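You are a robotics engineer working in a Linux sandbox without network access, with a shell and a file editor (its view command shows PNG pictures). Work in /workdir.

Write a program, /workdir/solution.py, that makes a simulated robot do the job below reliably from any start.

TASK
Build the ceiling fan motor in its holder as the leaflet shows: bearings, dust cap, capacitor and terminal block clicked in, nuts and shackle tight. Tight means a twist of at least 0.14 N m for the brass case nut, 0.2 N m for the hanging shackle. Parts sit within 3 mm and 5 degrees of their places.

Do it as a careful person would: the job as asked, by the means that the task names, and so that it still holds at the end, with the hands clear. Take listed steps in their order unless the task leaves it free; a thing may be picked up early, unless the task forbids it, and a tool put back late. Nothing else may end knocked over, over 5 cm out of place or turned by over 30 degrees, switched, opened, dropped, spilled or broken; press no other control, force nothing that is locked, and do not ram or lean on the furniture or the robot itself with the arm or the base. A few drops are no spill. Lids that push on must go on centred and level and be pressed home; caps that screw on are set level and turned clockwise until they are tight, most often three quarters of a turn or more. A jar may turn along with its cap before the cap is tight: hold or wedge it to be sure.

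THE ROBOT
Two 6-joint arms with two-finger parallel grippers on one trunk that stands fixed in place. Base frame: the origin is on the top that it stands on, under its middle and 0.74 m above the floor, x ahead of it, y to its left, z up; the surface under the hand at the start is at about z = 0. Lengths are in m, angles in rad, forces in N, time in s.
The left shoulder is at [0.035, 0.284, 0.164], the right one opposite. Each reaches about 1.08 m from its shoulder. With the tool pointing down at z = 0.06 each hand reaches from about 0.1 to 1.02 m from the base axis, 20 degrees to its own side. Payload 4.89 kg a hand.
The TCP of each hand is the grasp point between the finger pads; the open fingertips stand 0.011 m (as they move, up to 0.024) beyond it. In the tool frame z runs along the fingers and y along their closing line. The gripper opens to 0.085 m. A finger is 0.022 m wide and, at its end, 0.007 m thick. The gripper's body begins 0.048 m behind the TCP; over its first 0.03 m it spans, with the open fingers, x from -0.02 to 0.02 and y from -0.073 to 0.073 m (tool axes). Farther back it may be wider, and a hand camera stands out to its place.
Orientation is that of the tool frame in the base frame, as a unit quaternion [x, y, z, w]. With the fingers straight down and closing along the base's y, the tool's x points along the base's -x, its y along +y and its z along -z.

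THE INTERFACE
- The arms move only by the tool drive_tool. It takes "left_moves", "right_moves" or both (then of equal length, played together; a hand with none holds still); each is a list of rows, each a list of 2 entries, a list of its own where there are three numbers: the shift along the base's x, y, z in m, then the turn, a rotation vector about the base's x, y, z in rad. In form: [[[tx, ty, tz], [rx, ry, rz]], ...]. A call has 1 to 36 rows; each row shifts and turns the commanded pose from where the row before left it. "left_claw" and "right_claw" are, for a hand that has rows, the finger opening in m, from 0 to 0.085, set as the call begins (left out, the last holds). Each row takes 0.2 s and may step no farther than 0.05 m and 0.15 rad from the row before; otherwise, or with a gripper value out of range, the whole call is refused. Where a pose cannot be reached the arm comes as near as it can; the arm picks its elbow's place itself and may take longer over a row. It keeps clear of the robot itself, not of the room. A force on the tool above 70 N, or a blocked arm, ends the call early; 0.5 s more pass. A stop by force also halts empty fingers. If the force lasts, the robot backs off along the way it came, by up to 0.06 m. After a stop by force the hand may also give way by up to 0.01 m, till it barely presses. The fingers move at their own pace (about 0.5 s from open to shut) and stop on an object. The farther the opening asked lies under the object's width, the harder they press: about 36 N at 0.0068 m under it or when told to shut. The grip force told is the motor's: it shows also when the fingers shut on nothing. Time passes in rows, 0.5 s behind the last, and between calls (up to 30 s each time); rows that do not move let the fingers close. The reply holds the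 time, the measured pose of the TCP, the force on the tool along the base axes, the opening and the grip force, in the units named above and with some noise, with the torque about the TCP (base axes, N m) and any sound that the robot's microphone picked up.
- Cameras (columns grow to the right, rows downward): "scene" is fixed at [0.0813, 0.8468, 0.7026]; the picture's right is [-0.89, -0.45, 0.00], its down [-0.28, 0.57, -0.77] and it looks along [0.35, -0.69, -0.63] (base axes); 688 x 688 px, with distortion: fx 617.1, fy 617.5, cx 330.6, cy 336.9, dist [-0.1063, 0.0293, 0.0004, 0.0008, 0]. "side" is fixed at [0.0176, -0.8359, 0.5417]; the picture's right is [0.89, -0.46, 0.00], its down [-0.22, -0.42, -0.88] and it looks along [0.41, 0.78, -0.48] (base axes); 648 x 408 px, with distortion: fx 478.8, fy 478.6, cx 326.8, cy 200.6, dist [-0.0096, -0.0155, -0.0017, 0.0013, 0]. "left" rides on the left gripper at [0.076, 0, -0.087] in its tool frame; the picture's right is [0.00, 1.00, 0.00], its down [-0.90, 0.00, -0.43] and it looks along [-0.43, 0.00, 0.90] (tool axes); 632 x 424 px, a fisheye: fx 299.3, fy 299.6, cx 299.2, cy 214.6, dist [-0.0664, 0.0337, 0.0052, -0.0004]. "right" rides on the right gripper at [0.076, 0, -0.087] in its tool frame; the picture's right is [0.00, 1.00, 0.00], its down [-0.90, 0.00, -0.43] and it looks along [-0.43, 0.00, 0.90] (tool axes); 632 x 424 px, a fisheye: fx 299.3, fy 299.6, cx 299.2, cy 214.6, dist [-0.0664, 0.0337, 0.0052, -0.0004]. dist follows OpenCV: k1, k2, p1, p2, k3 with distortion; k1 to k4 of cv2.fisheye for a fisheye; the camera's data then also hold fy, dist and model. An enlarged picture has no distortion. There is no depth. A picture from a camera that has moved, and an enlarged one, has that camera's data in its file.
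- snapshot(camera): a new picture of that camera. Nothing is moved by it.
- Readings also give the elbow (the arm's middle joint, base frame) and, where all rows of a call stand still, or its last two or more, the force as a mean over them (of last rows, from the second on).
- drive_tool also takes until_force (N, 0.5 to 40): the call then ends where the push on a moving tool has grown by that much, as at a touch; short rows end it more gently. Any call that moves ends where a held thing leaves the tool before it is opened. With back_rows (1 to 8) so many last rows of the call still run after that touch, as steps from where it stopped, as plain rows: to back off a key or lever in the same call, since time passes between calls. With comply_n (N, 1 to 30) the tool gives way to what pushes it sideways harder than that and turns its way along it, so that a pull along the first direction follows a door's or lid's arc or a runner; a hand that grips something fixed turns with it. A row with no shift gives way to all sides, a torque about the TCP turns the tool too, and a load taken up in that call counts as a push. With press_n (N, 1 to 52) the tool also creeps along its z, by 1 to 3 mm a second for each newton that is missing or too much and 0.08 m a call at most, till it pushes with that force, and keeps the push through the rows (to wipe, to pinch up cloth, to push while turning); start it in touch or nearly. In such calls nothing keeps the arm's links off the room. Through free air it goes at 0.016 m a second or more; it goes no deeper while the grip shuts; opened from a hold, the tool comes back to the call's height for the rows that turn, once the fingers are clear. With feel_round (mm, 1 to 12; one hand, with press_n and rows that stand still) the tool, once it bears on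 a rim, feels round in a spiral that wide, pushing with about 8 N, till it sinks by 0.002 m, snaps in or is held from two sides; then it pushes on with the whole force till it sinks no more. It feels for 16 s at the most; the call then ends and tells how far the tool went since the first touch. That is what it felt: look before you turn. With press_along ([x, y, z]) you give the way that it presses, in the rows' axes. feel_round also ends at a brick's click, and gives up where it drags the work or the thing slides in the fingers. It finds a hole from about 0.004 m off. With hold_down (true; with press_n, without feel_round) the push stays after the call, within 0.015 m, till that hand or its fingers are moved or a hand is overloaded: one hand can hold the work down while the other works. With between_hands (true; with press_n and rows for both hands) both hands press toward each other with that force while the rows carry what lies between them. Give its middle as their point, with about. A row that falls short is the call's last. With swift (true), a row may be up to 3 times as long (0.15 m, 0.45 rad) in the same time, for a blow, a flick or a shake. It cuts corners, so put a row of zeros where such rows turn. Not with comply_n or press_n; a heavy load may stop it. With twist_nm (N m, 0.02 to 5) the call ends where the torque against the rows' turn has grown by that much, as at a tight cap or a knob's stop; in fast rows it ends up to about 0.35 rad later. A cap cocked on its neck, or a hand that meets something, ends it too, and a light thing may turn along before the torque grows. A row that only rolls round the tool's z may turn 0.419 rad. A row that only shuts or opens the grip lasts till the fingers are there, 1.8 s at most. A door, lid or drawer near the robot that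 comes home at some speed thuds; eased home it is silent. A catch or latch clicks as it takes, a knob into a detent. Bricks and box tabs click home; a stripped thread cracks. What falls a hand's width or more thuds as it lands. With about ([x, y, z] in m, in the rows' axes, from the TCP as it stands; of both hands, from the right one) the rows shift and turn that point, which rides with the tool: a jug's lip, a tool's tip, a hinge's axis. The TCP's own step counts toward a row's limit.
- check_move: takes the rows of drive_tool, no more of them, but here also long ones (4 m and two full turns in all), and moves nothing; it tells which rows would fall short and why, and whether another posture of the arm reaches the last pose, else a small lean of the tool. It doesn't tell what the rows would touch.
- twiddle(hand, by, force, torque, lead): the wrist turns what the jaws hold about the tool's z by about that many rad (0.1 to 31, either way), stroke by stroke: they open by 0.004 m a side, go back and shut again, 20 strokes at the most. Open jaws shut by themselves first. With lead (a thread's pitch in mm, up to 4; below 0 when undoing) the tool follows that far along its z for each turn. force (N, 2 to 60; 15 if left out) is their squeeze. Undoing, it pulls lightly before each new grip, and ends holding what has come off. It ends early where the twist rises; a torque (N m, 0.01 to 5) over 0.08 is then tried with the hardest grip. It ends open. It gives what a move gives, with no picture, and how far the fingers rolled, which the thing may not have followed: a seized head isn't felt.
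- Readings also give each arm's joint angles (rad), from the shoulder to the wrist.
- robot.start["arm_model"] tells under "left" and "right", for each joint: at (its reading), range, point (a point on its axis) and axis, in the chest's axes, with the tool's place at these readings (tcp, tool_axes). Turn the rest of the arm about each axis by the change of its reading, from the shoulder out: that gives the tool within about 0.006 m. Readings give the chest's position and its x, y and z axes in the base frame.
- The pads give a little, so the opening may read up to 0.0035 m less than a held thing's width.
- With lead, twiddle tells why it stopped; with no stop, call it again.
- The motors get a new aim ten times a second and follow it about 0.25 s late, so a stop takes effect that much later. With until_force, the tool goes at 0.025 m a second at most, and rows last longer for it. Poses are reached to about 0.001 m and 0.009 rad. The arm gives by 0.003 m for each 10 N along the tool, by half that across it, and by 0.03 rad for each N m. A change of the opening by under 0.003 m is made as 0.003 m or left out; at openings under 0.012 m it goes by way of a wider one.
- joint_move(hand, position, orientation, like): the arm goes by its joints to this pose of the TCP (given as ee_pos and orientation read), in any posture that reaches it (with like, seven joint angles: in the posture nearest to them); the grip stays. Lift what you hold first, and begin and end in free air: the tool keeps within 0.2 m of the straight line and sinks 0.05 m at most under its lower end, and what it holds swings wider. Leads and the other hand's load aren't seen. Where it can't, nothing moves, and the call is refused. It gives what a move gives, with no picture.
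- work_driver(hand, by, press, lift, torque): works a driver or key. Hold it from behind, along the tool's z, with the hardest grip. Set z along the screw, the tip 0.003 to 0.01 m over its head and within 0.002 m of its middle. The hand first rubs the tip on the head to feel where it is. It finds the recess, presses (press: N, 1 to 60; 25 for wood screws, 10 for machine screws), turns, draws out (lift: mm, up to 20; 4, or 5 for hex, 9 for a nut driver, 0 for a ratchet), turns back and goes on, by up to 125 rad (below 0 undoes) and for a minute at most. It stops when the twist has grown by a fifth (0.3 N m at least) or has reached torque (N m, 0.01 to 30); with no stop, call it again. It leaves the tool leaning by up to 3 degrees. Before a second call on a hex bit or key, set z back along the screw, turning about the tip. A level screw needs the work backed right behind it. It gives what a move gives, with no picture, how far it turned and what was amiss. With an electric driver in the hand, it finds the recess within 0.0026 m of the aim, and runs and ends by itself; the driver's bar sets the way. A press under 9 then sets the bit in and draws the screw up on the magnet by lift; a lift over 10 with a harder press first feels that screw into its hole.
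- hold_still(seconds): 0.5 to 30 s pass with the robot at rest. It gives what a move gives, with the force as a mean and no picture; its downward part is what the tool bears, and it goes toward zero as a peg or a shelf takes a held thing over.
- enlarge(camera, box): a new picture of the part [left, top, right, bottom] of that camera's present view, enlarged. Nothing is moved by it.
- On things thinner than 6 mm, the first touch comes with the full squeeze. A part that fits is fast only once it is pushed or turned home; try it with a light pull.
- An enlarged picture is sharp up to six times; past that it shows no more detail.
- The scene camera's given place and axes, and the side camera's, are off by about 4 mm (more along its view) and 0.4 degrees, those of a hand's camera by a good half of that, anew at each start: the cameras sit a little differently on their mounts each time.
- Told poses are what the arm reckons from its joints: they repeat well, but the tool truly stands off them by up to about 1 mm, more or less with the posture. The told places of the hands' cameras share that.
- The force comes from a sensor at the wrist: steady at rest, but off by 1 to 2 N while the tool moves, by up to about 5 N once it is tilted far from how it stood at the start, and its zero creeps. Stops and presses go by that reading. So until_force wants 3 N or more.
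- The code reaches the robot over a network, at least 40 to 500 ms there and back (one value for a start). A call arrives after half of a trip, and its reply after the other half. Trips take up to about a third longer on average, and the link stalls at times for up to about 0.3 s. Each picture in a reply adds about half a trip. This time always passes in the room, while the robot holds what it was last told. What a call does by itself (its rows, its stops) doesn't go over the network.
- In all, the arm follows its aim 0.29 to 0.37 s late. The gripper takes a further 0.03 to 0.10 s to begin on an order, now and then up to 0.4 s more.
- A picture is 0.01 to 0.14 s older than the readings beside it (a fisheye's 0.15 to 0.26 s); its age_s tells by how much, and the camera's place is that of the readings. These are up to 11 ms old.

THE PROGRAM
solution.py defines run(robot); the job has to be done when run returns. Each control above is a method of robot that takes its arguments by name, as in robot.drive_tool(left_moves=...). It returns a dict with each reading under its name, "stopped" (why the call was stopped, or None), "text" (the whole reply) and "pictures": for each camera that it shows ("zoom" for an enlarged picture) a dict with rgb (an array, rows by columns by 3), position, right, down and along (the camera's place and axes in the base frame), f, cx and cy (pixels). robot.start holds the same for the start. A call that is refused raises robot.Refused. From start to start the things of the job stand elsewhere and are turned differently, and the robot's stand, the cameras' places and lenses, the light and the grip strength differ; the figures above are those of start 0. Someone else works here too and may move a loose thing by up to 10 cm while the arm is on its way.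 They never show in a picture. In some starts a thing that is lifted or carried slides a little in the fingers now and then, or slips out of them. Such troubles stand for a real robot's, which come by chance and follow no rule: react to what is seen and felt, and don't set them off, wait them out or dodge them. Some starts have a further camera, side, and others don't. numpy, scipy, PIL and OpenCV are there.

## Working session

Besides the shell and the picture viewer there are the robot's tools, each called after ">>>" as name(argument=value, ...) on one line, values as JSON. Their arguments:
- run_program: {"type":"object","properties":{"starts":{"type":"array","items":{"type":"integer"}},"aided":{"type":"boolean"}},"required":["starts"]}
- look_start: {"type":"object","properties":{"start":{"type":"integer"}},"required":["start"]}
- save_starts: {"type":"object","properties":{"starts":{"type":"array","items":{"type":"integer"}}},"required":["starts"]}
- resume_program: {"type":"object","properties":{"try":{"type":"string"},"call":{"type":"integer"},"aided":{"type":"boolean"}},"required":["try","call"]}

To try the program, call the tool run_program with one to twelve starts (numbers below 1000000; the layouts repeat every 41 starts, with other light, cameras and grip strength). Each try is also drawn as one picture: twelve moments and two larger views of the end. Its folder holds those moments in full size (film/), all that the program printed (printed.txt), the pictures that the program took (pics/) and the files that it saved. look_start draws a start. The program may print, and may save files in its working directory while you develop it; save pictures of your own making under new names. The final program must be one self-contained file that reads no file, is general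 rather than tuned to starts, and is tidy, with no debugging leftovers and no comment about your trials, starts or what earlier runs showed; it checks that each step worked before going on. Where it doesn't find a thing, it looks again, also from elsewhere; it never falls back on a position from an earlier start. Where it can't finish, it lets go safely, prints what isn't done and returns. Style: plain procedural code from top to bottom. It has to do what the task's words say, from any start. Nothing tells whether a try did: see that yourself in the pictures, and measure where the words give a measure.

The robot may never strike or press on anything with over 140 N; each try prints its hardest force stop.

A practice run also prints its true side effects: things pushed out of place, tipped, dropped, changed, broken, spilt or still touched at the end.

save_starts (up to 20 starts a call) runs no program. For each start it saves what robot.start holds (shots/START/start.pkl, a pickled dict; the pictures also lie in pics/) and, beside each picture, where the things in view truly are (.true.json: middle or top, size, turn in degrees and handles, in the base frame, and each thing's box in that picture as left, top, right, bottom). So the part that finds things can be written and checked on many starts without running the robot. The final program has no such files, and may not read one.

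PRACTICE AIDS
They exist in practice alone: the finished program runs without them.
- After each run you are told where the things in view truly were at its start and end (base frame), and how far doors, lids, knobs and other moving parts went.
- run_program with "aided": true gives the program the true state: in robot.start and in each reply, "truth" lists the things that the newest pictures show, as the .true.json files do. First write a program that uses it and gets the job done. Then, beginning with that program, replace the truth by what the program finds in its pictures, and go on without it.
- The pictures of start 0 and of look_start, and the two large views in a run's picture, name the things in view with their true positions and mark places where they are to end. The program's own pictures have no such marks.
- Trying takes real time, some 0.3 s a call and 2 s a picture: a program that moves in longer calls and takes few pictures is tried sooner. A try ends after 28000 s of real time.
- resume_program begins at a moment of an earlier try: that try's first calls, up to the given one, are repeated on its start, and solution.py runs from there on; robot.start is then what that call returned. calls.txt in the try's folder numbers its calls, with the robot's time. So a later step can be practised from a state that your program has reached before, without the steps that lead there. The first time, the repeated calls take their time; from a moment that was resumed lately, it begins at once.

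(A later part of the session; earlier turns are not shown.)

```bash
cd /workdir; cat src/10_arm.py src/20_shapes.py
```

```text
import cv2
import numpy as np
from scipy.ndimage import maximum_filter
from scipy.spatial import cKDTree
from scipy.spatial.transform import Rotation

MM = 0.001
UP = np.array([0., 0., 1.])
HANDS = ('right', 'left')
OTHER = {'left': 'right', 'right': 'left'}
MIRROR = {'left': np.array([1., -1., 1.]), 'right': np.ones(3)}
SHOULDER = np.array([0.06, -0.42, 0.164])
JOINT_LOW = np.array([-2.9, -1.6, 0.2, -1.1, 0.45, -2.95])
JOINT_HIGH = np.array([2.9, 1.9, 2.8, 4.7, 2.7, 2.95])
CAMERA_AT = np.array([0.0757, 0., -0.087])
CAMERA_AXES = Rotation.from_euler('zy', [90, -25.5], degrees=True).as_matrix()
STILL = [[0, 0, 0], [0, 0, 0]]

W = {}


class Trouble(Exception):
    """A step did not work."""


class Missing(Trouble):
    """A part is not where it was thought to be."""


class Lost(Exception):
    """The job cannot be finished."""


# ---------------------------------------------------------------- geometry

def rot(v):
    return cv2.Rodrigues(np.asarray(v, float))[0]


def rotvec(R):
    return Rotation.from_matrix(R).as_rotvec()


def norm(v):
    return np.linalg.norm(v, axis=-1)


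def unit(v):
    v = np.asarray(v, float)
    return v / (norm(v)[..., None] + 1e-12)


def cross(a, b):
    return np.array([a[1] * b[2] - a[2] * b[1], a[2] * b[0] - a[0] * b[2], a[0] * b[1] - a[1] * b[0]])


def level(angle):
    return np.array([np.cos(angle), np.sin(angle), 0.])


def frame(p=(0, 0, 0), R=None):
    T = np.eye(4)
    T[:3, 3] = p
    if R is not None:
        T[:3, :3] = R
    return T


def inverse(T):
    return frame(-T[:3, :3].T @ T[:3, 3], T[:3, :3].T)


def moved(T, points):
    return points @ T[:3, :3].T + T[:3, 3]


def shifted(T, d):
    return frame(T[:3, 3] + d, T[:3, :3])


def turned(T, v, about=None):
    about = T[:3, 3] if about is None else about
    return frame(about + rot(v) @ (T[:3, 3] - about), rot(v) @ T[:3, :3])


def swing(a, b):
    """The shortest turn that takes direction a to direction b, as a rotation vector."""
    n = cross(a, b)
    return (unit(n) if norm(n) > 1e-9 else np.array([1., 0, 0])) * np.arctan2(norm(n), a @ b)


def heading(v):
    return np.arctan2(v[1], v[0])


def tilt_of(T):
    return np.arccos(np.clip(T[2, 2], -1, 1))


def downward(yaw, lean=0.):
    """Tool axes with the fingers down, leaning towards yaw. At a positive lean the camera is on the upper side."""
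    return rot([0, 0, yaw]) @ rot([0, np.pi - lean, 0]) @ rot([0, 0, np.pi])


# ---------------------------------------------------------------- the arms' shape

def joints_for(hand, T):
    """The joint angles for a pose of the tool; None if it is out of reach."""
    m = MIRROR[hand]
    z, x = T[:3, 2] * m, T[:3, 0] * m
    w = T[:3, 3] * m - 0.242 * z - SHOULDER
    r = np.hypot(w[0], w[1])
    if r < 0.15:
        return None
    q1 = heading(w) - np.arcsin(0.134 / r)
    ahead, side = level(q1), level(q1 + np.pi / 2)
    u = unit(cross(z, side))
    a, b = (w - 0.1 * u) @ ahead, (w - 0.1 * u)[2]
    c = (a * a + b * b - 0.425 ** 2 - 0.392 ** 2) / (2 * 0.425 * 0.392)
    if abs(c) > 1:
        return None
    q3 = np.arccos(c)
    q2 = np.arctan2(a, b) - np.arctan2(0.392 * np.sin(q3), 0.425 + 0.392 * c)
    q = np.array([q1, q2, q3, q2 + q3 + np.arctan2(u[2], u @ ahead), np.arccos(z @ side),
                  np.arctan2(x @ cross(u, z), -x @ u)])
    return q if np.all(q > JOINT_LOW) and np.all(q < JOINT_HIGH) else None


def arm_at(hand, q):
    """The tool's frame, and balls (x, y, z, radius) that fill the arm: 28 for its links, then 12 for its wrist."""
    ahead, side = level(q[0]), level(q[0] + np.pi / 2)
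    elbow = SHOULDER + 0.425 * (ahead * np.sin(q[1]) + UP * np.cos(q[1]))
    wrist = elbow + 0.392 * (ahead * np.sin(q[1] + q[2]) + UP * np.cos(q[1] + q[2]))
    u = ahead * np.cos(q[3] - q[1] - q[2]) + UP * np.sin(q[3] - q[1] - q[2])
    z = side * np.cos(q[4]) + cross(side, u) * np.sin(q[4])
    x = cross(u, z) * np.sin(q[5]) - u * np.cos(q[5])
    w = wrist + 0.134 * side + 0.1 * u
    links = [(SHOULDER - 0.14 * UP, SHOULDER + 0.01 * UP, 0.072, 4),
             (SHOULDER + 0.06 * side, SHOULDER + 0.16 * side, 0.066, 4),
             (0.9 * SHOULDER + 0.1 * elbow + 0.138 * side, elbow + 0.138 * side, 0.058, 9),
             (elbow + 0.01 * side, elbow + 0.16 * side, 0.064, 3),
             (0.9 * elbow + 0.1 * wrist, 0.15 * elbow + 0.85 * wrist, 0.046, 8),
             (wrist - 0.02 * side, wrist + 0.09 * side, 0.047, 4),
             (w - 0.125 * u, w - 0.04 * u, 0.047, 3),
             (w - 0.025 * z, w + 0.09 * z, 0.045, 5)]
    m = MIRROR[hand]
    balls = np.vstack([np.c_[np.linspace(a, b, n) * m, np.full(n, r)] for a, b, r, n in links])
    return frame((w + 0.242 * z) * m, np.c_[x * m, cross(z * m, x * m), z * m]), balls


def finger_reach(width):
    """How far the fingertips stand beyond the TCP at this opening."""
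    return 0.0243 - 0.05715 + np.sqrt(0.05715 ** 2 - ((width - 0.012) / 2) ** 2)


def hand_boxes(width, shut=None):
    """Low and high corners of boxes that fill the hand while it shuts from width to shut. The pads come first."""
    shut = width if shut is None else shut
    tip, root = finger_reach(shut) / MM, finger_reach(width) / MM - 37.5
    a, b = shut / 2 / MM, width / 2 / MM
    finger = [(-11, a, root, 11, b + 7, tip), (-8, a + 7, root, 8, b + 14, tip - 6),
              (-14, a + 1, root - 22, 14, b + 36, root + 4)]
    boxes = [box for x0, y0, z0, x1, y1, z1 in finger
             for box in ((x0, y0, z0, x1, y1, z1), (x0, -y1, z0, x1, -y0, z1))]
    span = 67 + b / 5
    boxes += [(-21, -span, -100, 21, span, -46), (-21, a - 8, -50, 21, b + 20, root - 8),
              (-21, -b - 20, -50, 21, 8 - a, root - 8), (-40, -32, -160, 40, 32, -98), (-26, -41, -160, 26, 41, -98),
              (-58, -22, -122, -30, 22, -80), (62, -17, -116, 101, 17, -79), (38, -8, -128, 75, 8, -100)]
    return np.array(boxes).reshape(-1, 2, 3) * MM


def box_gaps(boxes, points):
    """Distance of every point from every box."""
    middle, half = np.float32([boxes.mean(1), (boxes[:, 1] - boxes[:, 0]) / 2])[..., None]
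    squares = 0
    for i, along in enumerate(np.ascontiguousarray(points.T, np.float32)):
        squares = squares + np.maximum(abs(along - middle[:, i]) - half[:, i], 0) ** 2
    return np.sqrt(squares)


def ball_gap(a, b):
    return (norm(a[:, None, :3] - b[:, :3]) - a[:, None, 3] - b[:, 3]).min()


def own_gap(T, balls, boxes):
    """How near the hand and wrist come to their own arm."""
    hand = box_gaps(boxes, moved(inverse(T), balls[:28, :3])) - balls[:28, 3]
    return min(hand.min(), ball_gap(balls[32:], balls[:17]))


# ---------------------------------------------------------------- the parts' shapes (in mm, z up as they are fitted)

def lathe(*profile, at=(0, 0, 0), turn=(0, 0, 0), sides=32, stretch=(1, 1)):
    """A turned body. The profile runs outwards, up and inwards: (radius, height[, paint from here on])."""
    paint = []
    for point in profile:
        paint.append(point[2] if len(point) > 2 else paint[-1])
    rz = np.array([point[:2] for point in profile], float)
    a = (np.arange(sides) + 0.5) * 2 * np.pi / sides
    ring = np.c_[np.cos(a), np.sin(a)] * stretch * (1 + (np.pi / sides) ** 2 / 3 if sides > 6 else 1)
    grid = np.dstack([rz[:, None, :1] * ring, np.repeat(rz[:, 1:], sides, 1)])
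    return (grid @ rot(turn).T + at) * MM, paint


def brick(x0, x1, y0, y1, z0, z1, paint):
    return lathe((0, z0, paint), (2 ** 0.5, z0), (2 ** 0.5, z1), (0, z1), sides=4,
                 at=((x0 + x1) / 2, (y0 + y1) / 2, 0), stretch=((x1 - x0) / 2, (y1 - y0) / 2))


def rod(r, z0, z1, paint, sides=16, **place):
    return lathe((0, z0, paint), (r, z0), (r, z1), (0, z1), sides=sides, **place)


def shape(pieces, step):
    """Faces of the pieces, and samples of their edges and of their skin, about step mm apart."""
    faces, edges, skin = [], [], []
    for grid, paint in pieces:
        quads = np.stack([grid, np.roll(grid, -1, 1), np.roll(grid, (-1, -1), (0, 1)), np.roll(grid, -1, 0)], 2)
        normals = np.cross(quads[:, :, 2] - quads[:, :, 0], quads[:, :, 3] - quads[:, :, 1])
        real, normals, sides = norm(normals)[:, 0] > 1e-10, unit(normals), grid.shape[1]
        for i in np.flatnonzero(real):
            faces.append(quads[i])
            a, b, c, d = quads[i].transpose(1, 0, 2)
            crease = normals[i, 0] @ normals[i - 1, 0] < 0.93 or paint[i] != paint[i - 1]
            for p, q, beside, sharp in ((a, b, normals[i - 1], crease), (a, d, np.roll(normals[i], 1, 0), sides <= 6)):
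                length = norm(q - p).max()
                if length > 1e-5 and np.abs(beside - normals[i]).max() + (q is b) * sharp > 1e-6:
                    count = int(length / step / MM) + 1
                    for s in (np.arange(count) + 0.5) / count:
                        edges.append(np.c_[p + s * (q - p), unit(q - p), normals[i], beside,
                                           np.full(sides, sharp), norm(q - p) / count])
            rows = int(norm(d - a).max() / step / MM) + 1
            for t in (np.arange(rows) + 0.5) / rows:
                p, q = a + t * (d - a), b + t * (c - b)
                count = int(norm(q - p).max() / step / MM) + 1
                for s in (np.arange(count) + 0.5) / count:
                    skin.append(np.c_[p + s * (q - p), normals[i], norm(q - p) * norm(d - a) / count / rows,
                                      np.full(sides, list(PAINTS).index(paint[i]))])
    edges, skin = np.vstack(edges), np.vstack(skin)
    cloud = np.vstack([edges[edges[:, 12] > 0, :3], skin[:, :3]])
    cloud = cloud[np.unique(np.round(cloud / step / MM), axis=0, return_index=True)[1]]
    low, high = cloud.min(0), cloud.max(0)
    return dict(faces=np.vstack(faces), edges=edges, skin=skin, cloud=cloud, middle=(low + high) / 2,
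                height=high[2], size=norm(cloud - (low + high) / 2).max(),
                paint=list(PAINTS)[np.argmax(np.bincount(skin[:, 7].astype(int), skin[:, 6] * (skin[:, 7] > 0)))])


# Each paint's ranges of log brightness, log red/green and log green/blue, against those of the bench top.
PAINTS = {'any': None,
          'brass': ((-1.6, 1.2), (-0.3, 0.25), (0.22, 2.0)),
          'yellow': ((-0.2, 1.0), (-0.25, 0.1), (0.2, 1.2)),
          'copper': ((-1.0, 0.6), (0.18, 0.8), (-0.1, 0.5)),
          'coil': ((-1.5, 0.6), (0.2, 1.0), (0.1, 1.5)),
          'red': ((-0.6, 0.8), (0.12, 1.0), (-0.6, -0.02)),
          'blue': ((-0.7, 0.7), (-1.0, -0.3), (-1.3, -0.55)),
          'navy': ((-1.3, 0.1), (-0.6, -0.17), (-0.9, -0.33)),
          'black': ((-3.5, -0.65), (-0.5, 0.03), (-0.6, -0.03)),
          'white': ((-0.05, 1.3), (-0.45, -0.06), (-0.5, -0.05)),
          'steel': ((-0.4, 1.2), (-0.45, -0.09), (-0.55, -0.1)),
          'iron': ((-1.5, 0.2), (-0.45, -0.09), (-0.55, -0.1)),
          'grey': ((-3.5, 1.2), (-0.45, -0.07), (-0.55, -0.08)),
          'metal': ((-0.75, 1.2), (-0.45, -0.05), (-0.55, -0.07)),
          'wood': ((-1.0, 0.6), (-0.09, 0.1), (-0.11, 0.17))}

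STUD_RADIUS = 73
STUDS = [level(a)[:2] * STUD_RADIUS for a in np.radians([0, 120, 240])]
FLANGE, STUD_TOP = 44, 64
WASHER_PITCH = 46


def bearing(bore, seal, outer, height, paint):
    return [lathe((bore + 0.7, 0, 'steel'), (seal[0], 0, paint), (seal[1], 0, 'steel'), (outer - 0.4, 0, 'any'),
                  (outer, 0.4), (outer, height - 0.4), (outer - 0.4, height, 'steel'), (seal[1], height, paint),
                  (seal[0], height, 'steel'), (bore + 0.7, height, 'any'), (bore, height - 0.7), (bore, 0.7))]


def stud(x, y, foot=FLANGE):
    return lathe((0, foot, 'any'), (2.5, foot), (2.5, STUD_TOP - 1.6), (1.5, STUD_TOP), (0, STUD_TOP), at=(x, y, 0), sides=16)


def washer(z):
    return lathe((3.2, 0, 'steel'), (7.7, 0, 'any'), (8, 0.3), (8, 1.7), (7.7, 2, 'steel'), (3.2, 2, 'any'), (2.9, 1.7), (2.9, 0.3),
                 at=(0, 0, z))


def build_shapes():
    across = (np.pi / 2, 0, 0)
    case = [lathe((0, 12, 'any'), (50, 12), (62, 41), (80, 41), (80, 43), (79, FLANGE, 'iron'), (66, FLANGE, 'metal'),
                  (61.5, FLANGE, 'any'), (60.3, 42.8), (60.3, 34), (53.3, 34, 'iron'), (38, 16), (20.8, 16, 'any'), (20.8, 27),
                  (17.3, 27), (16.1, 25.9), (16.1, 21), (10.8, 21), (10.8, 16), (0, 16), sides=64)]
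    case += [stud(x, y) for x, y in STUDS]
    upper_shaft = [(7.4, 72), (4.9, 72), (4.9, 139.5, 'grey'), (5, 152.5, 'any'), (4, 155.5), (0, 155.5)]
    pocket = [brick(-34.1, -32.1, -17.3, 17.3, 3, 7.8, 'navy'), brick(-15.9, -13.9, -17.3, 17.3, 3, 7.8, 'navy'),
              brick(-32.1, -15.9, -17.3, -15.3, 3, 7.8, 'navy'), brick(-32.1, -15.9, 15.3, 17.3, 3, 7.8, 'navy')]
    pieces = {
        'case': (case, 4),
        'holder': ([brick(-92, 92, -92, 92, 0, 10, 'any'),
                    lathe((66, 10, 'any'), (86, 10), (86, 39), (66, 39), sides=48)], 4),
        'tray': ([brick(-65, 65, -75, 75, 0, 12, 'any'), brick(0, 8, -66, 66, 12, 20, 'any')]
                 + [rod(r, 12, 22, 'any', at=(x, y, 0)) for x, y, r in
                    ((-37, -22, 2.3), (-37, 14, 2.3), (-37, 50, 2.3), (45, -38, 4.5), (45, 14, 4.5), (45, 52, 6.5))], 4),
        'stand': ([lathe((11, 0, 'any'), (46, 0), (46, 19, 'wood'), (11, 19, 'any'), sides=48)], 4),
        'red bearing': (bearing(6.05, (8.15, 13.75), 16, 10, 'red'), 2.5),
        'blue bearing': (bearing(7.5, (9.9, 15), 17.5, 11, 'blue'), 2.5),
        'rotor ring': ([lathe((51, 0, 'any'), (57.3, 0), (57.3, 2.9), (59.9, 2.9), (59.9, 16.9), (57.3, 16.9, 'yellow'),
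                              (57.3, 20), (51, 20, 'any'), (51, 16.9), (48.8, 16.9), (48.8, 2.9), (51, 2.9), sides=64)], 4),
        'stator': ([lathe((0, 0, 'any'), (5.9, 0), (5.9, 10), (10.5, 10), (10.5, 37.8), (7.4, 37.8), *upper_shaft),
                    lathe((10.5, 14.7, 'any'), (48.5, 14.7), (48.5, 26.8), (44, 26.8, 'coil'), (38, 31), (26, 31),
                          (19, 26.8, 'any'), (10.5, 26.8), sides=48)], 3),
        'shaft': ([lathe((0, 52, 'any'), (7.4, 52), *upper_shaft, at=(0, 0, 22))], 1.5),
        'stud': ([stud(0, 0, 48.5)], 0.7),
        'stud in washer': ([stud(0, 0, 50.5), washer(48.5)], 0.7),
        'studs': ([stud(x, y) for x, y in STUDS], 1),
        'holes': ([rod(3, 4.45, 4.5, 'any', at=(x, y, 0)) for x, y in STUDS], 1),
        'spacer': ([lathe((8.3, 0, 'brass'), (10.7, 0), (10.7, 14), (8.3, 14), (7.65, 13.3), (7.65, 0.7))], 2.5),
        'cover': ([lathe((61, 0, 'any'), (63.5, 0), (63.5, 2, 'copper'), (80, 2), (80, 4.5), (63.9, 4.5), (63.9, 13),
                         (61.6, 16.5), (42, 22.5), (22, 25, 'any'), (22, 36.3), (21.4, 37), (18.7, 37), (17.7, 35.8),
                         (17.7, 30), (12, 30), (12, 23), sides=64)], 4),
        'washer': ([washer(0)], 1.5),
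        'nut': ([lathe((0, 14, 'any'), (3, 14), (3, 0, 'brass'), (5.5, 0), (5.5, 16), (9.2, 16), (9.8, 16.9), (9.8, 27.1), (9.2, 28),
                       (0, 28))], 2),
        'dust cap': ([lathe((22.3, 0, 'any'), (25, 0), (25, 11), (23.9, 12, 'steel'), (8.25, 12, 'any'), (8.25, 10),
                            (22.3, 10))], 3),
        'carrier plate': ([lathe((5.2, 0, 'navy'), (40, 0), (40, 3), (9.4, 3), (9.4, 27.8), (5.2, 27.8, 'any'), sides=48),
                           lathe((12.7, 3, 'navy'), (14.7, 3), (14.7, 10), (12.7, 10), at=(25, 0, 0))] + pocket, 3),
        'terminal block': ([brick(-7.7, 7.7, -15, 15, 0, 11.5, 'white')]
                           + [brick(-7.7, 7.7, y - 3.6, y + 3.6, 11.5, 17, 'white') for y in (-10.2, 0, 10.2)]
                           + [rod(2.3, 17, 17.1, 'any', 8, at=(x, y, 0)) for x in (-4, 4) for y in (-10, 0, 10)], 2),
        'capacitor': ([lathe((0, 0, 'white'), (11.8, 0), (12.6, 0.8), (12.6, 37.2), (11.8, 38), (11.2, 38, 'copper'), (0, 38)),
                       rod(2.5, 38, 42, 'any', 8)], 2.5),
        'sleeve': ([lathe((5.8, 0, 'black'), (9.4, 0), (9.4, 27), (5.8, 27), (5.15, 26.3), (5.15, 0.7))], 2.5),
        'canopy': ([lathe((41, 0, 'copper'), (43, 0), (43, 42), (36.7, 53.2), (14.6, 56), (14.6, 67.2), (13.8, 68),
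                          (4.9, 68, 'any'), (4.9, 54), (41, 42), sides=48)], 4),
        'shackle': ([lathe((0, 14, 'any'), (5, 14), (5, 0, 'metal'), (12.5, 0), (12.5, 17), (0, 17)),
                     brick(-12, 12, -13.2, 13.2, 17, 21, 'metal'), brick(-12, 12, -13.2, -11.2, 21, 53.5, 'metal'),
                     brick(-12, 12, 11.2, 13.2, 21, 53.5, 'metal'),
                     rod(4.2, -16.2, 16.2, 'any', 8, at=(0, 0, 41.6), turn=across),
                     lathe((0, -11, 'black'), (13.3, -11), (13.3, -7), (9, -2), (9, 2), (13.3, 7), (13.3, 11), (0, 11),
                           at=(0, 0, 41.6), turn=across, sides=24)], 2.5)}
    return {kind: shape(*made) for kind, made in pieces.items()}
```

```bash
cd /workdir; cat src/30_sight.py src/35_find.py
```

```text
# ---------------------------------------------------------------- pictures and matching shapes to them

def project(pic, points):
    v = (points - pic['eye']) @ pic['axes'].T
    return v[..., :2] / v[..., 2:] * pic['f'] + pic['centre']


def ray_at(pic, uv):
    return unit(np.r_[(np.asarray(uv) - pic['centre']) / pic['f'], 1] @ pic['axes'])


def on_level(pic, uv, z):
    ray = ray_at(pic, uv)
    return pic['eye'] + ray * (z - pic['eye'][2]) / ray[2]


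def in_view(pic, points, border=4):
    uv = project(pic, points)
    ahead = (points - pic['eye']) @ pic['axes'][2] > 0.02
    return ahead & (uv.min(-1) > border) & (uv.max(-1) < len(pic['rgb']) - 1 - border)


def hidden(eye, points, faces):
    """Which points lie behind one of the faces, seen from the eye."""
    corners = (faces - eye).astype(np.float32)
    normals = np.cross(corners[:, 2] - corners[:, 0], corners[:, 3] - corners[:, 1])
    front = (normals * corners[:, 0]).sum(1) < 0
    corners, normals = corners[front], normals[front]
    rays = ((points - eye) * (1 - 0.0006 / norm(points - eye))[:, None]).astype(np.float32)
    hit = rays @ normals.T < (normals * corners[:, 0]).sum(1)
    for i in range(4):
        hit &= rays @ np.cross(corners[:, i], corners[:, i - 1] - corners[:, i]).T >= 0
    return hit.any(1)


def seen(form, T, pic, points):
    """Which of a shape's points (in its own frame) the picture shows."""
    world = moved(T, points)
    good = in_view(pic, world)
    good[good] = ~hidden(moved(inverse(T), pic['eye']), points[good], form['faces'])
    for screen in pic['screens']:
        good[good] = ~hidden(pic['eye'], world[good], screen)
    return good


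def thinned(rows, most):
    return rows if len(rows) <= most else rows[(np.arange(most) * 0.618034 % 1 * len(rows)).astype(int)]


def outline(form, T, pic, most=900):
    """The shape's edges in the picture: their points, pixels, normals in the picture and lengths."""
    e = form['edges']
    to_eye = moved(inverse(T), pic['eye']) - e[:, :3]
    one, two = (e[:, 6:9] * to_eye).sum(1) > 0, (e[:, 9:12] * to_eye).sum(1) > 0
    e = thinned(e[(one != two) | (one & (e[:, 12] > 0))], most)
    e = e[seen(form, T, pic, e[:, :3])]
    points = moved(T, e[:, :3])
    uv = project(pic, points)
    along = project(pic, points + e[:, 3:6] @ T[:3, :3].T * MM) - uv
    return points, uv, unit(along)[:, ::-1] * [1, -1], norm(along) * e[:, 13]


def painted(form, T, pic, most=300):
    """The shape's painted skin in the picture: pixels, paints and areas."""
    s = form['skin']
    facing = (s[:, 3:6] * unit(moved(inverse(T), pic['eye']) - s[:, :3])).sum(1)
    s = thinned(np.c_[s, facing][(facing > 0.1) & (s[:, 7] > 0)], most)
    s = s[seen(form, T, pic, s[:, :3])]
    return project(pic, moved(T, s[:, :3])), s[:, 7].astype(int), s[:, 6] * s[:, 8]


def tones(rgb):
    r, g, b = np.moveaxis(rgb.astype(np.float32) + 4, -1, 0)
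    return np.stack([np.log(r + g + b), np.log(r / g), np.log(g / b)], -1)


def paint_map(tone, paint):
    """How well each pixel's tone matches a paint, from 0 to 1."""
    out = np.ones(tone.shape[:-1], np.float32)
    for i, ((low, high), soft) in enumerate(zip(PAINTS[paint], (0.3, 0.08, 0.1))):
        out *= np.clip(np.minimum(tone[..., i] - low, high - tone[..., i]) / soft + 0.5, 0, 1)
    return out


def layer(pic, shrink, name):
    """A map made from the picture at 1/shrink of its size: a paint's share, or the edges' doubled direction."""
    if (shrink, name) not in pic['layers']:
        small = cv2.resize(pic['rgb'].astype(np.float32), None, fx=1 / shrink, fy=1 / shrink, interpolation=cv2.INTER_AREA)
        if name == 'edges':
            soft = cv2.GaussianBlur(np.sqrt(small + 4), (0, 0), 0.7)
            gx, gy = cv2.Sobel(soft, -1, 1, 0) / 8, cv2.Sobel(soft, -1, 0, 1) / 8
            xx, xy, yy = (gx * gx).sum(2), (gx * gy).sum(2), (gy * gy).sum(2)
            out = np.dstack([xx - yy, 2 * xy]) / (xx + yy + 0.06 + 0.12 * np.sqrt(xx + yy))[..., None]
        else:
            out = paint_map(tones(cv2.GaussianBlur(small, (0, 0), 0.7)) - W['bench'][pic['hand']], name)[..., None]
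        pic['layers'][shrink, name] = np.pad(out, ((64, 64), (64, 64), (0, 0)))
    return pic['layers'][shrink, name]


def slide_sum(image, uv, weights, shrink, reach):
    """The weighted sum of a layer at the pixels, for every shift of them up to reach."""
    u, v = np.round((uv + 0.5) / shrink - 0.5).astype(int).T + 64 - reach
    windows = np.lib.stride_tricks.sliding_window_view(image, (2 * reach + 1,) * 2, (0, 1))
    return np.tensordot(weights.astype(np.float32), windows[v, u], 2)


def match_map(form, T, pic, shrink, reach):
    """How well the shape matches the picture, by edges and by paint, for every shift of it up to reach."""
    _, uv, n, length = outline(form, T, pic, 500)
    if len(uv) < 20:
        return np.zeros((2 * reach + 1,) * 2)
    doubled = np.c_[n[:, 0] ** 2 - n[:, 1] ** 2, 2 * n[:, 0] * n[:, 1]] * (length / length.sum())[:, None]
    score = slide_sum(layer(pic, shrink, 'edges'), uv, doubled, shrink, reach)
    uv, paint, area = painted(form, T, pic)
    if len(uv) < 5:
        return score
    for i in set(paint):
        weights = area[paint == i, None] / area.sum()
        score += 0.7 * slide_sum(layer(pic, shrink, list(PAINTS)[i]), uv[paint == i], weights, shrink, reach)
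    return score / 1.7


def shrink_for(pic, T, cell):
    return max(1, int(round(cell * pic['f'] / norm(T[:3, 3] - pic['eye']))))


def spill(form, T, pic, shrink):
    """How much of the shape's main paint the picture shows just outside its outline."""
    points, uv, n, length = outline(form, T, pic, 150)
    side = np.c_[n, np.zeros(len(n))] @ pic['axes'] * 2.2 * MM
    beside = np.vstack([points + side, points - side])
    behind = moved(inverse(T), beside + unit(beside - pic['eye']) * 2 * form['size'])
    free = in_view(pic, beside) & ~hidden(moved(inverse(T), pic['eye']), behind, form['faces'])
    if free.sum() < 5 or form['paint'] in ('any', 'wood'):
        return 0.
    weights = np.tile(length, 2)[free, None]
    return slide_sum(layer(pic, shrink, form['paint']), project(pic, beside[free]), weights / weights.sum(), shrink, 0)[0, 0]


def match(form, T, pics, cell=0.4 * MM):
    scores = [match_map(form, T, pic, shrink_for(pic, T, cell), 0)[0, 0]
              - 0.4 * spill(form, T, pic, shrink_for(pic, T, cell)) for pic in pics]
    return float(np.mean(scores))


def evidence(form, T, pics):
    """The match, beyond what chance gives, weighted by how much of the shape's outline it rests on."""
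    return (match(form, T, pics) - 0.2) * sum(outline(form, T, pic, 9000)[3].sum() for pic in pics)


def search(form, poses, pics, reach, cell=0.6 * MM, rises=(0,)):
    """Each pose slid sideways, and by one of the rises, to where it matches best: (score, pose), the best first."""
    middle = np.mean([moved(T, form['middle']) for T in poses], 0)
    across = np.arange(-int(reach / cell), int(reach / cell) + 1) * cell
    shifts = np.stack(np.meshgrid(across, across, rises), -1).reshape(-1, 3)
    maps = []
    for pic in pics:
        shrink = shrink_for(pic, frame(middle), cell)
        uv = np.clip(np.round((project(pic, middle + shifts) - project(pic, middle)) / shrink), -62, 62).astype(int)
        maps.append((pic, shrink, np.abs(uv).max(), uv + np.abs(uv).max()))
    found = []
    for T in poses:
        score = np.mean([match_map(form, T, pic, shrink, cells)[uv[:, 1], uv[:, 0]] for pic, shrink, cells, uv in maps], 0)
        found.append((float(score.max()), shifted(T, shifts[score.argmax()])))
    return sorted(found, key=lambda item: -item[0])


def edge_offsets(form, T, pic, reach):
    """For the shape's edge points: which way and how far (m) the picture's nearest edge lies, and a weight."""
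    points, uv, n, length = outline(form, T, pic)
    if len(points) < 20:
        return np.zeros((0, 3)), np.zeros((0, 3)), np.zeros(0), np.zeros(0)
    scale = pic['f'] / np.median((points - pic['eye']) @ pic['axes'][2])
    sigma = max(reach * scale, 1.)
    step = max(0.5, sigma / 5)
    blur = round(max(0.7, step), 1)
    if blur not in pic['layers']:
        pic['layers'][blur] = cv2.GaussianBlur(np.sqrt(pic['rgb'].astype(np.float32) + 4), (0, 0), blur)
    d = np.arange(-14, 15) * step
    profile = 0
    for side in (-2, 0, 2):
        at = (uv[:, None] + d[:, None] * n[:, None] + side * n[:, None, ::-1] * [1, -1]).astype(np.float32)
        profile = profile + cv2.remap(pic['layers'][blur], at, None, cv2.INTER_LINEAR, borderMode=cv2.BORDER_REPLICATE)
    slope = norm(profile[:, 2:] - profile[:, :-2]) / (6 * step) * max(blur, 1)
    before, here, after, d = slope[:, :-2], slope[:, 1:-1], slope[:, 2:], d[2:-2]
    merit = (here >= before) * (here > after) * here ** 2 / (here ** 2 + 0.06) * np.exp(-0.5 * (d / sigma) ** 2)
    i, j = np.arange(len(points)), merit.argmax(1)
    offset = d[j] + step * 0.5 * (after - before)[i, j] / np.maximum((2 * here - before - after)[i, j], 1e-6)
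    v = (points - pic['eye']) @ pic['axes'].T
    way = np.c_[n, -(n * v[:, :2]).sum(1) / v[:, 2]] @ pic['axes']
    return points, way, np.clip(offset, d[0], d[-1]) * v[:, 2] / pic['f'], merit[i, j] * length / length.sum()


def robust_step(J, offset, weight, reach, prior, drift):
    """The least squares step that moves edges by their offsets, held back by a prior, with outliers faded out."""
    step = np.zeros(J.shape[1])
    for _ in range(4):
        w = weight / (1 + ((offset - J @ step) / (0.5 * reach)) ** 2) * 40 / (0.15 * MM) ** 2
        step = np.linalg.solve(J.T @ (J * w[:, None]) + prior, J.T @ (w * offset) - prior @ drift)
    return step


def fit(form, T, pics, slack, axes=np.eye(3), reaches=(1.2, 0.8, 0.5, 0.35, 0.25)):
    """The pose near T that puts the shape's edges on those of the pictures.

    slack: how far it may be from T, in mm along and degrees about the three axes."""
    both = np.kron(np.eye(2), axes)
    prior = both @ np.diag((np.array(slack) * np.repeat([MM, np.pi / 180], 3)) ** -2.) @ both.T
    drift = np.zeros(6)
    for reach in reaches:
        middle = moved(T, form['middle'])
        points, way, offset, weight = map(np.concatenate, zip(*[edge_offsets(form, T, p, reach * MM) for p in pics]))
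        step = robust_step(np.c_[way, np.cross(points - middle, way)], offset, weight, reach * MM, prior, drift)
        T = shifted(turned(T, step[3:], middle), step[:3])
        drift += step
    return T


# ---------------------------------------------------------------- finding the things on the bench

UPRIGHT, ON_SIDE, ON_FLANK, ON_HEAD = (0, 0, 0), (0, np.pi / 2, 0), (np.pi / 2, 0, 0), (np.pi, 0, 0)

# Of each kind: the paint that gives it away, that paint's spread and height in mm, and the ways it can lie.
# A way comes with the turn in degrees after which it looks the same, and a handicap if it shows little detail.
KINDS = {'case': ('iron', 45, 35, [(UPRIGHT, 0, 0)]),
         'cover': ('copper', 45, 15, [(UPRIGHT, 0, 0)]),
         'canopy': ('copper', 20, 45, [(UPRIGHT, 0, 0)]),
         'stator': ('coil', 25, 33, [(UPRIGHT, 0, 0)]),
         'rotor ring': ('yellow', 50, 20, [(UPRIGHT, 0, 0)]),
         'carrier plate': ('navy', 20, 5, [(UPRIGHT, 360, 0)]),
         'tray': (None, 40, 20, [(UPRIGHT, 360, 0)]),
         'stand': (None, 45, 18, [(UPRIGHT, 0, 0.4)]),
         'blue bearing': ('blue', 12, 11, [(UPRIGHT, 0, 0)]),
         'red bearing': ('red', 11, 10, [(UPRIGHT, 0, 0)]),
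         'dust cap': ('steel', 15, 12, [(UPRIGHT, 0, 0), (ON_HEAD, 0, 0.1)]),
         'washer': ('steel', 5, 12, [(UPRIGHT, 0, 0)]),
         'capacitor': ('white', 10, 18, [(ON_SIDE, 360, 0), (UPRIGHT, 0, 0), (ON_HEAD, 0, 0.15)]),
         'shackle': ('grey', 12, 18, [(ON_SIDE, 360, 0), (UPRIGHT, 180, 0), (ON_FLANK, 360, 0.05)]),
         'terminal block': ('white', 8, 14, [(UPRIGHT, 180, 0), (ON_SIDE, 360, 0.2), (ON_FLANK, 360, 0.25),
                                             (ON_HEAD, 180, 0.25)]),
         'sleeve': ('black', 7, 15, [(UPRIGHT, 0, 0), (ON_SIDE, 180, 0)]),
         'nut': ('brass', 7, 14, [(ON_SIDE, 360, 0), (UPRIGHT, 0, 0.08), (ON_HEAD, 0, 0.05)]),
         'spacer': ('brass', 7, 12, [(UPRIGHT, 0, 0), (ON_SIDE, 180, 0)])}

FLAT_TOPPED = ('tray', 'holder', 'stand', 'dust cap', 'red bearing', 'blue bearing')

# The work place as it stands round the holder: the bench from its edge to the tape, the leaflet and the wall.
BENCH_SIDES = (-0.53, 0.44)
LEAFLET_FOOT, LEAFLET_TOP, LEAFLET_HALF = 0.165, (0.329, 0.265), 0.215
WALL = 0.36


def form_of(thing):
    return W['shapes'][thing['kind']]


def middle_of(thing):
    return moved(thing['T'], form_of(thing)['middle'])


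def cloud_of(thing):
    return moved(thing['T'], form_of(thing)['cloud'])


def resting(kind, R, spot):
    """The pose in which a part with these axes has its middle over the spot and its lowest point at its height."""
    form = W['shapes'][kind]
    middle = R @ form['middle']
    return frame(np.asarray(spot) - [middle[0], middle[1], (form['cloud'] @ R[2]).min() * (R[2, 2] < 0.99)], R)


def rest_axes(way, period, step=15):
    return [rot([0, 0, np.radians(yaw)]) @ rot(way) for yaw in range(0, period or 1, step)]


def supports(spot, things):
    """The heights at which something at about this spot could rest: on the bench or on one of the things."""
    tops = np.vstack([cloud_of(thing) for thing in things if thing['kind'] in FLAT_TOPPED] + [np.ones((1, 3))])
    tops = tops[norm(tops[:, :2] - spot[:2]) < 0.02]
    heights = set()
    for offset in ((0, 0), (0.009, 0), (-0.009, 0), (0, 0.009), (0, -0.009)):
        heights.add(round(tops[norm(tops[:, :2] - spot[:2] - offset) < 0.004, 2].max(initial=0.), 3))
    return sorted(heights)


def furniture():
    """Corner points of the robot's feet and trunk and, once the holder is known, of the leaflet."""
    ring = np.array([level(a) for a in np.arange(12) * np.pi / 6])
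    solids = [np.vstack([ring * r + (x, y, 0), ring * r + (x, y, 0.2)])
              for x, y, r in ((0.06, -0.42, 0.078), (0.06, 0.42, 0.078), (0.01, 0, 0.06))]
    if 'case' in W:
        solids.append(W['case']['T'][:3, 3] + [(x, y, z) for x, z in ((LEAFLET_FOOT, 0), LEAFLET_TOP, (WALL, 0))
                                               for y in (-LEAFLET_HALF, LEAFLET_HALF)])
    return solids


def cover_up(mask, pic, points, shrink):
    """Clears from the mask what the points' hull hides."""
    ahead = (points - pic['eye']) @ pic['axes'][2] > 0.02
    if ahead.sum() > 2:
        cv2.fillConvexPoly(mask, cv2.convexHull((project(pic, points[ahead]) / shrink).astype(np.int32)), 0)


def open_view(pic, things, small):
    """At a quarter of the picture's size: where it shows something other than furniture, the hand or a large thing."""
    mask = np.ones((len(pic['rgb']) // 4,) * 2, np.uint8)
    if small:
        wide = int(0.035 * pic['f'] / pic['eye'][2] / 4) * 2 + 1
        foreign = (layer(pic, 4, 'wood')[64:-64, 64:-64, 0] < 0.5).astype(np.uint8)
        mask -= cv2.morphologyEx(foreign, cv2.MORPH_OPEN, cv2.getStructuringElement(cv2.MORPH_ELLIPSE, (wide, wide)))
    for solid in furniture() + [faces.reshape(-1, 3) for faces in pic['screens']]:
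        cover_up(mask, pic, solid, 4)
    for thing in things:
        if form_of(thing)['size'] > 0.04 and thing['kind'] not in ('tray', 'holder'):
            solid = np.ones_like(mask)
            for face in (project(pic, moved(thing['T'], form_of(thing)['faces'])) / 4).astype(np.int32):
                cv2.fillConvexPoly(solid, face, 0)
            mask *= cv2.erode(solid, np.ones((3, 3)))
    return mask


def within_reach(kind, spot):
    if kind == 'case':
        return 0.2 < spot[0] < 0.55 and abs(spot[1]) < 0.25
    x, y, _ = spot - W['case']['T'][:3, 3]
    return spot[0] > 0.03 and x < (LEAFLET_FOOT if abs(y) < LEAFLET_HALF - 0.01 else WALL) and BENCH_SIDES[0] < y < BENCH_SIDES[1] + 0.015


def likely_spots(kind, pics, masks):
    """Places where the kind's paint gathers, the most likely first."""
    paint, spread, height, _ = KINDS[kind]
    peaks = []
    for pic, mask in zip(pics, masks):
        sigma = spread * MM * pic['f'] / pic['eye'][2] / 4
        share = layer(pic, 4, paint)[64:-64, 64:-64, 0] * mask
        cue = cv2.GaussianBlur(share, (0, 0), sigma, borderType=cv2.BORDER_CONSTANT)
        if spread < 10:
            cue -= 1.5 * cv2.GaussianBlur(share, (0, 0), 3 * sigma)
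        for v, u in np.argwhere((cue == maximum_filter(cue, int(2 * sigma) + 3)) & (cue > 0.03)):
            peaks.append((cue[v, u], on_level(pic, np.array([u, v]) * 4 + 1.5, height * MM)))
    spots = []
    for _, spot in sorted(peaks, key=lambda peak: -peak[0]):
        if within_reach(kind, spot) and all(norm(spot - other) > max(0.012, spread * MM) for other in spots):
            spots.append(spot)
    return spots


def best_view(pics, masks, spot, radius):
    """The picture that shows the spot and its surroundings most fully and directly."""
    points = spot + radius * np.array([(0, 0, 0), (1, 0, 0), (-1, 0, 0), (0, 1, 0), (0, -1, 0)])
    costs = []
    for pic, mask in zip(pics, masks):
        u, v = (project(pic, points[in_view(pic, points)]) / 4).astype(int).T
        costs.append(norm((pic['eye'] - spot)[:2]) - 0.03 * mask[v, u].sum() - 0.2 * len(u))
    return pics[int(np.argmin(costs))]


def overlap(a, b):
    """The share of the smaller thing's outline, seen from above, that it shares with the other at the same height."""
    small, large = sorted((a, b), key=lambda thing: form_of(thing)['size'])
    points, cloud = cloud_of(small), cloud_of(large)
    if norm(middle_of(a) - middle_of(b)) > form_of(a)['size'] + form_of(b)['size'] + 0.01:
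        return 0.
    if a['kind'] == b['kind'] and norm((middle_of(a) - middle_of(b))[:2]) < 0.015:
        return 1.
    hull = cv2.convexHull((cloud[:, :2] / MM).astype(np.float32))
    inside = np.array([cv2.pointPolygonTest(hull, tuple(p / MM), True) > -2 for p in thinned(points[:, :2], 60)])
    return inside.mean() * (points[:, 2].min() < min(cloud[:, 2].max(), form_of(large)['height']) - 0.004)


def spots_to_try(kind, pics, masks, things):
    if kind == 'stand':
        return [spot for x in np.arange(0.15, 0.7, 0.13) for y in np.arange(-0.55, 0.5, 0.13)
                for spot in [np.array([x, y, 0.018])] if within_reach(kind, spot)]
    if kind == 'tray':
        return [middle_of(thing) for thing in things if thing['kind'] == 'washer'][:2]
    spots = likely_spots(kind, pics, masks)
    if kind == 'washer':
        spots[:0] = [moved(thing['T'], np.array([4, y, 22]) * MM) for thing in things if thing['kind'] == 'tray'
                     for y in (-WASHER_PITCH, 0, WASHER_PITCH)]
    spots.sort(key=lambda spot: spot[1] > (W['case']['T'][1, 3] + BENCH_SIDES[1] if 'case' in W else 1) - 0.012 or any(
        norm((spot - middle_of(thing))[:2]) < 0.6 * form_of(thing)['size'] < 0.02 for thing in things))
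    return spots[:14 if W['shapes'][kind]['size'] < 0.04 else 4]


def guesses(kind, pics, things):
    """Poses that things of this kind may have in pictures taken from above, each with its score."""
    form, (_, spread, height, ways) = W['shapes'][kind], KINDS[kind]
    small = form['size'] < 0.04
    masks = [open_view(pic, things, small) for pic in pics]
    found = []
    for spot in spots_to_try(kind, pics, masks, things):
        pic = best_view(pics, masks, spot, 0.8 * form['size'])
        if not in_view(pic, spot):
            continue
        tries = []
        for z in supports(spot, things)[-(kind == 'washer'):] if small else [0.]:
            under = on_level(pic, project(pic, spot), z + height * MM) * [1, 1, 0] + z * UP
            for way, period, handicap in ways:
                poses = [resting(kind, R, under) for R in rest_axes(way, period, 15 if small else 6)]
                best = search(form, poses, [pic], (3 + 1.5 * spread) * MM, max(0.9, spread / 25) * MM)
                tries += [(score - handicap, T, handicap) for score, T in best[:2 if small else 4]]
        for _, T, handicap in sorted(tries, key=lambda item: -item[0])[:5]:
            T = fit(form, T, [pic], (2, 2, 0.3, 0.5, 0.5, 6), reaches=(1.2, 0.8, 0.6) if small else (4, 3, 2, 1.2, 0.8))
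            found.append(dict(kind=kind, T=T, score=match(form, T, [pic], 0.6 * MM) - handicap))
    return found


def find(wanted, pics, things):
    """The best matches for the wanted kinds that have room beside each other and the given things."""
    wanted, chosen = list(wanted), []
    for thing in sorted((guess for kind in set(wanted) for guess in guesses(kind, pics, things)), key=lambda t: -t['score']):
        others = [other for other in chosen + things if 'tray' not in (thing['kind'], other['kind'])
                  and other['kind'] != 'holder']
        if thing['kind'] in wanted and thing['score'] > 0.25 and all(overlap(thing, other) < 0.5 for other in others):
            wanted.remove(thing['kind'])
            chosen.append(thing)
    return chosen
```

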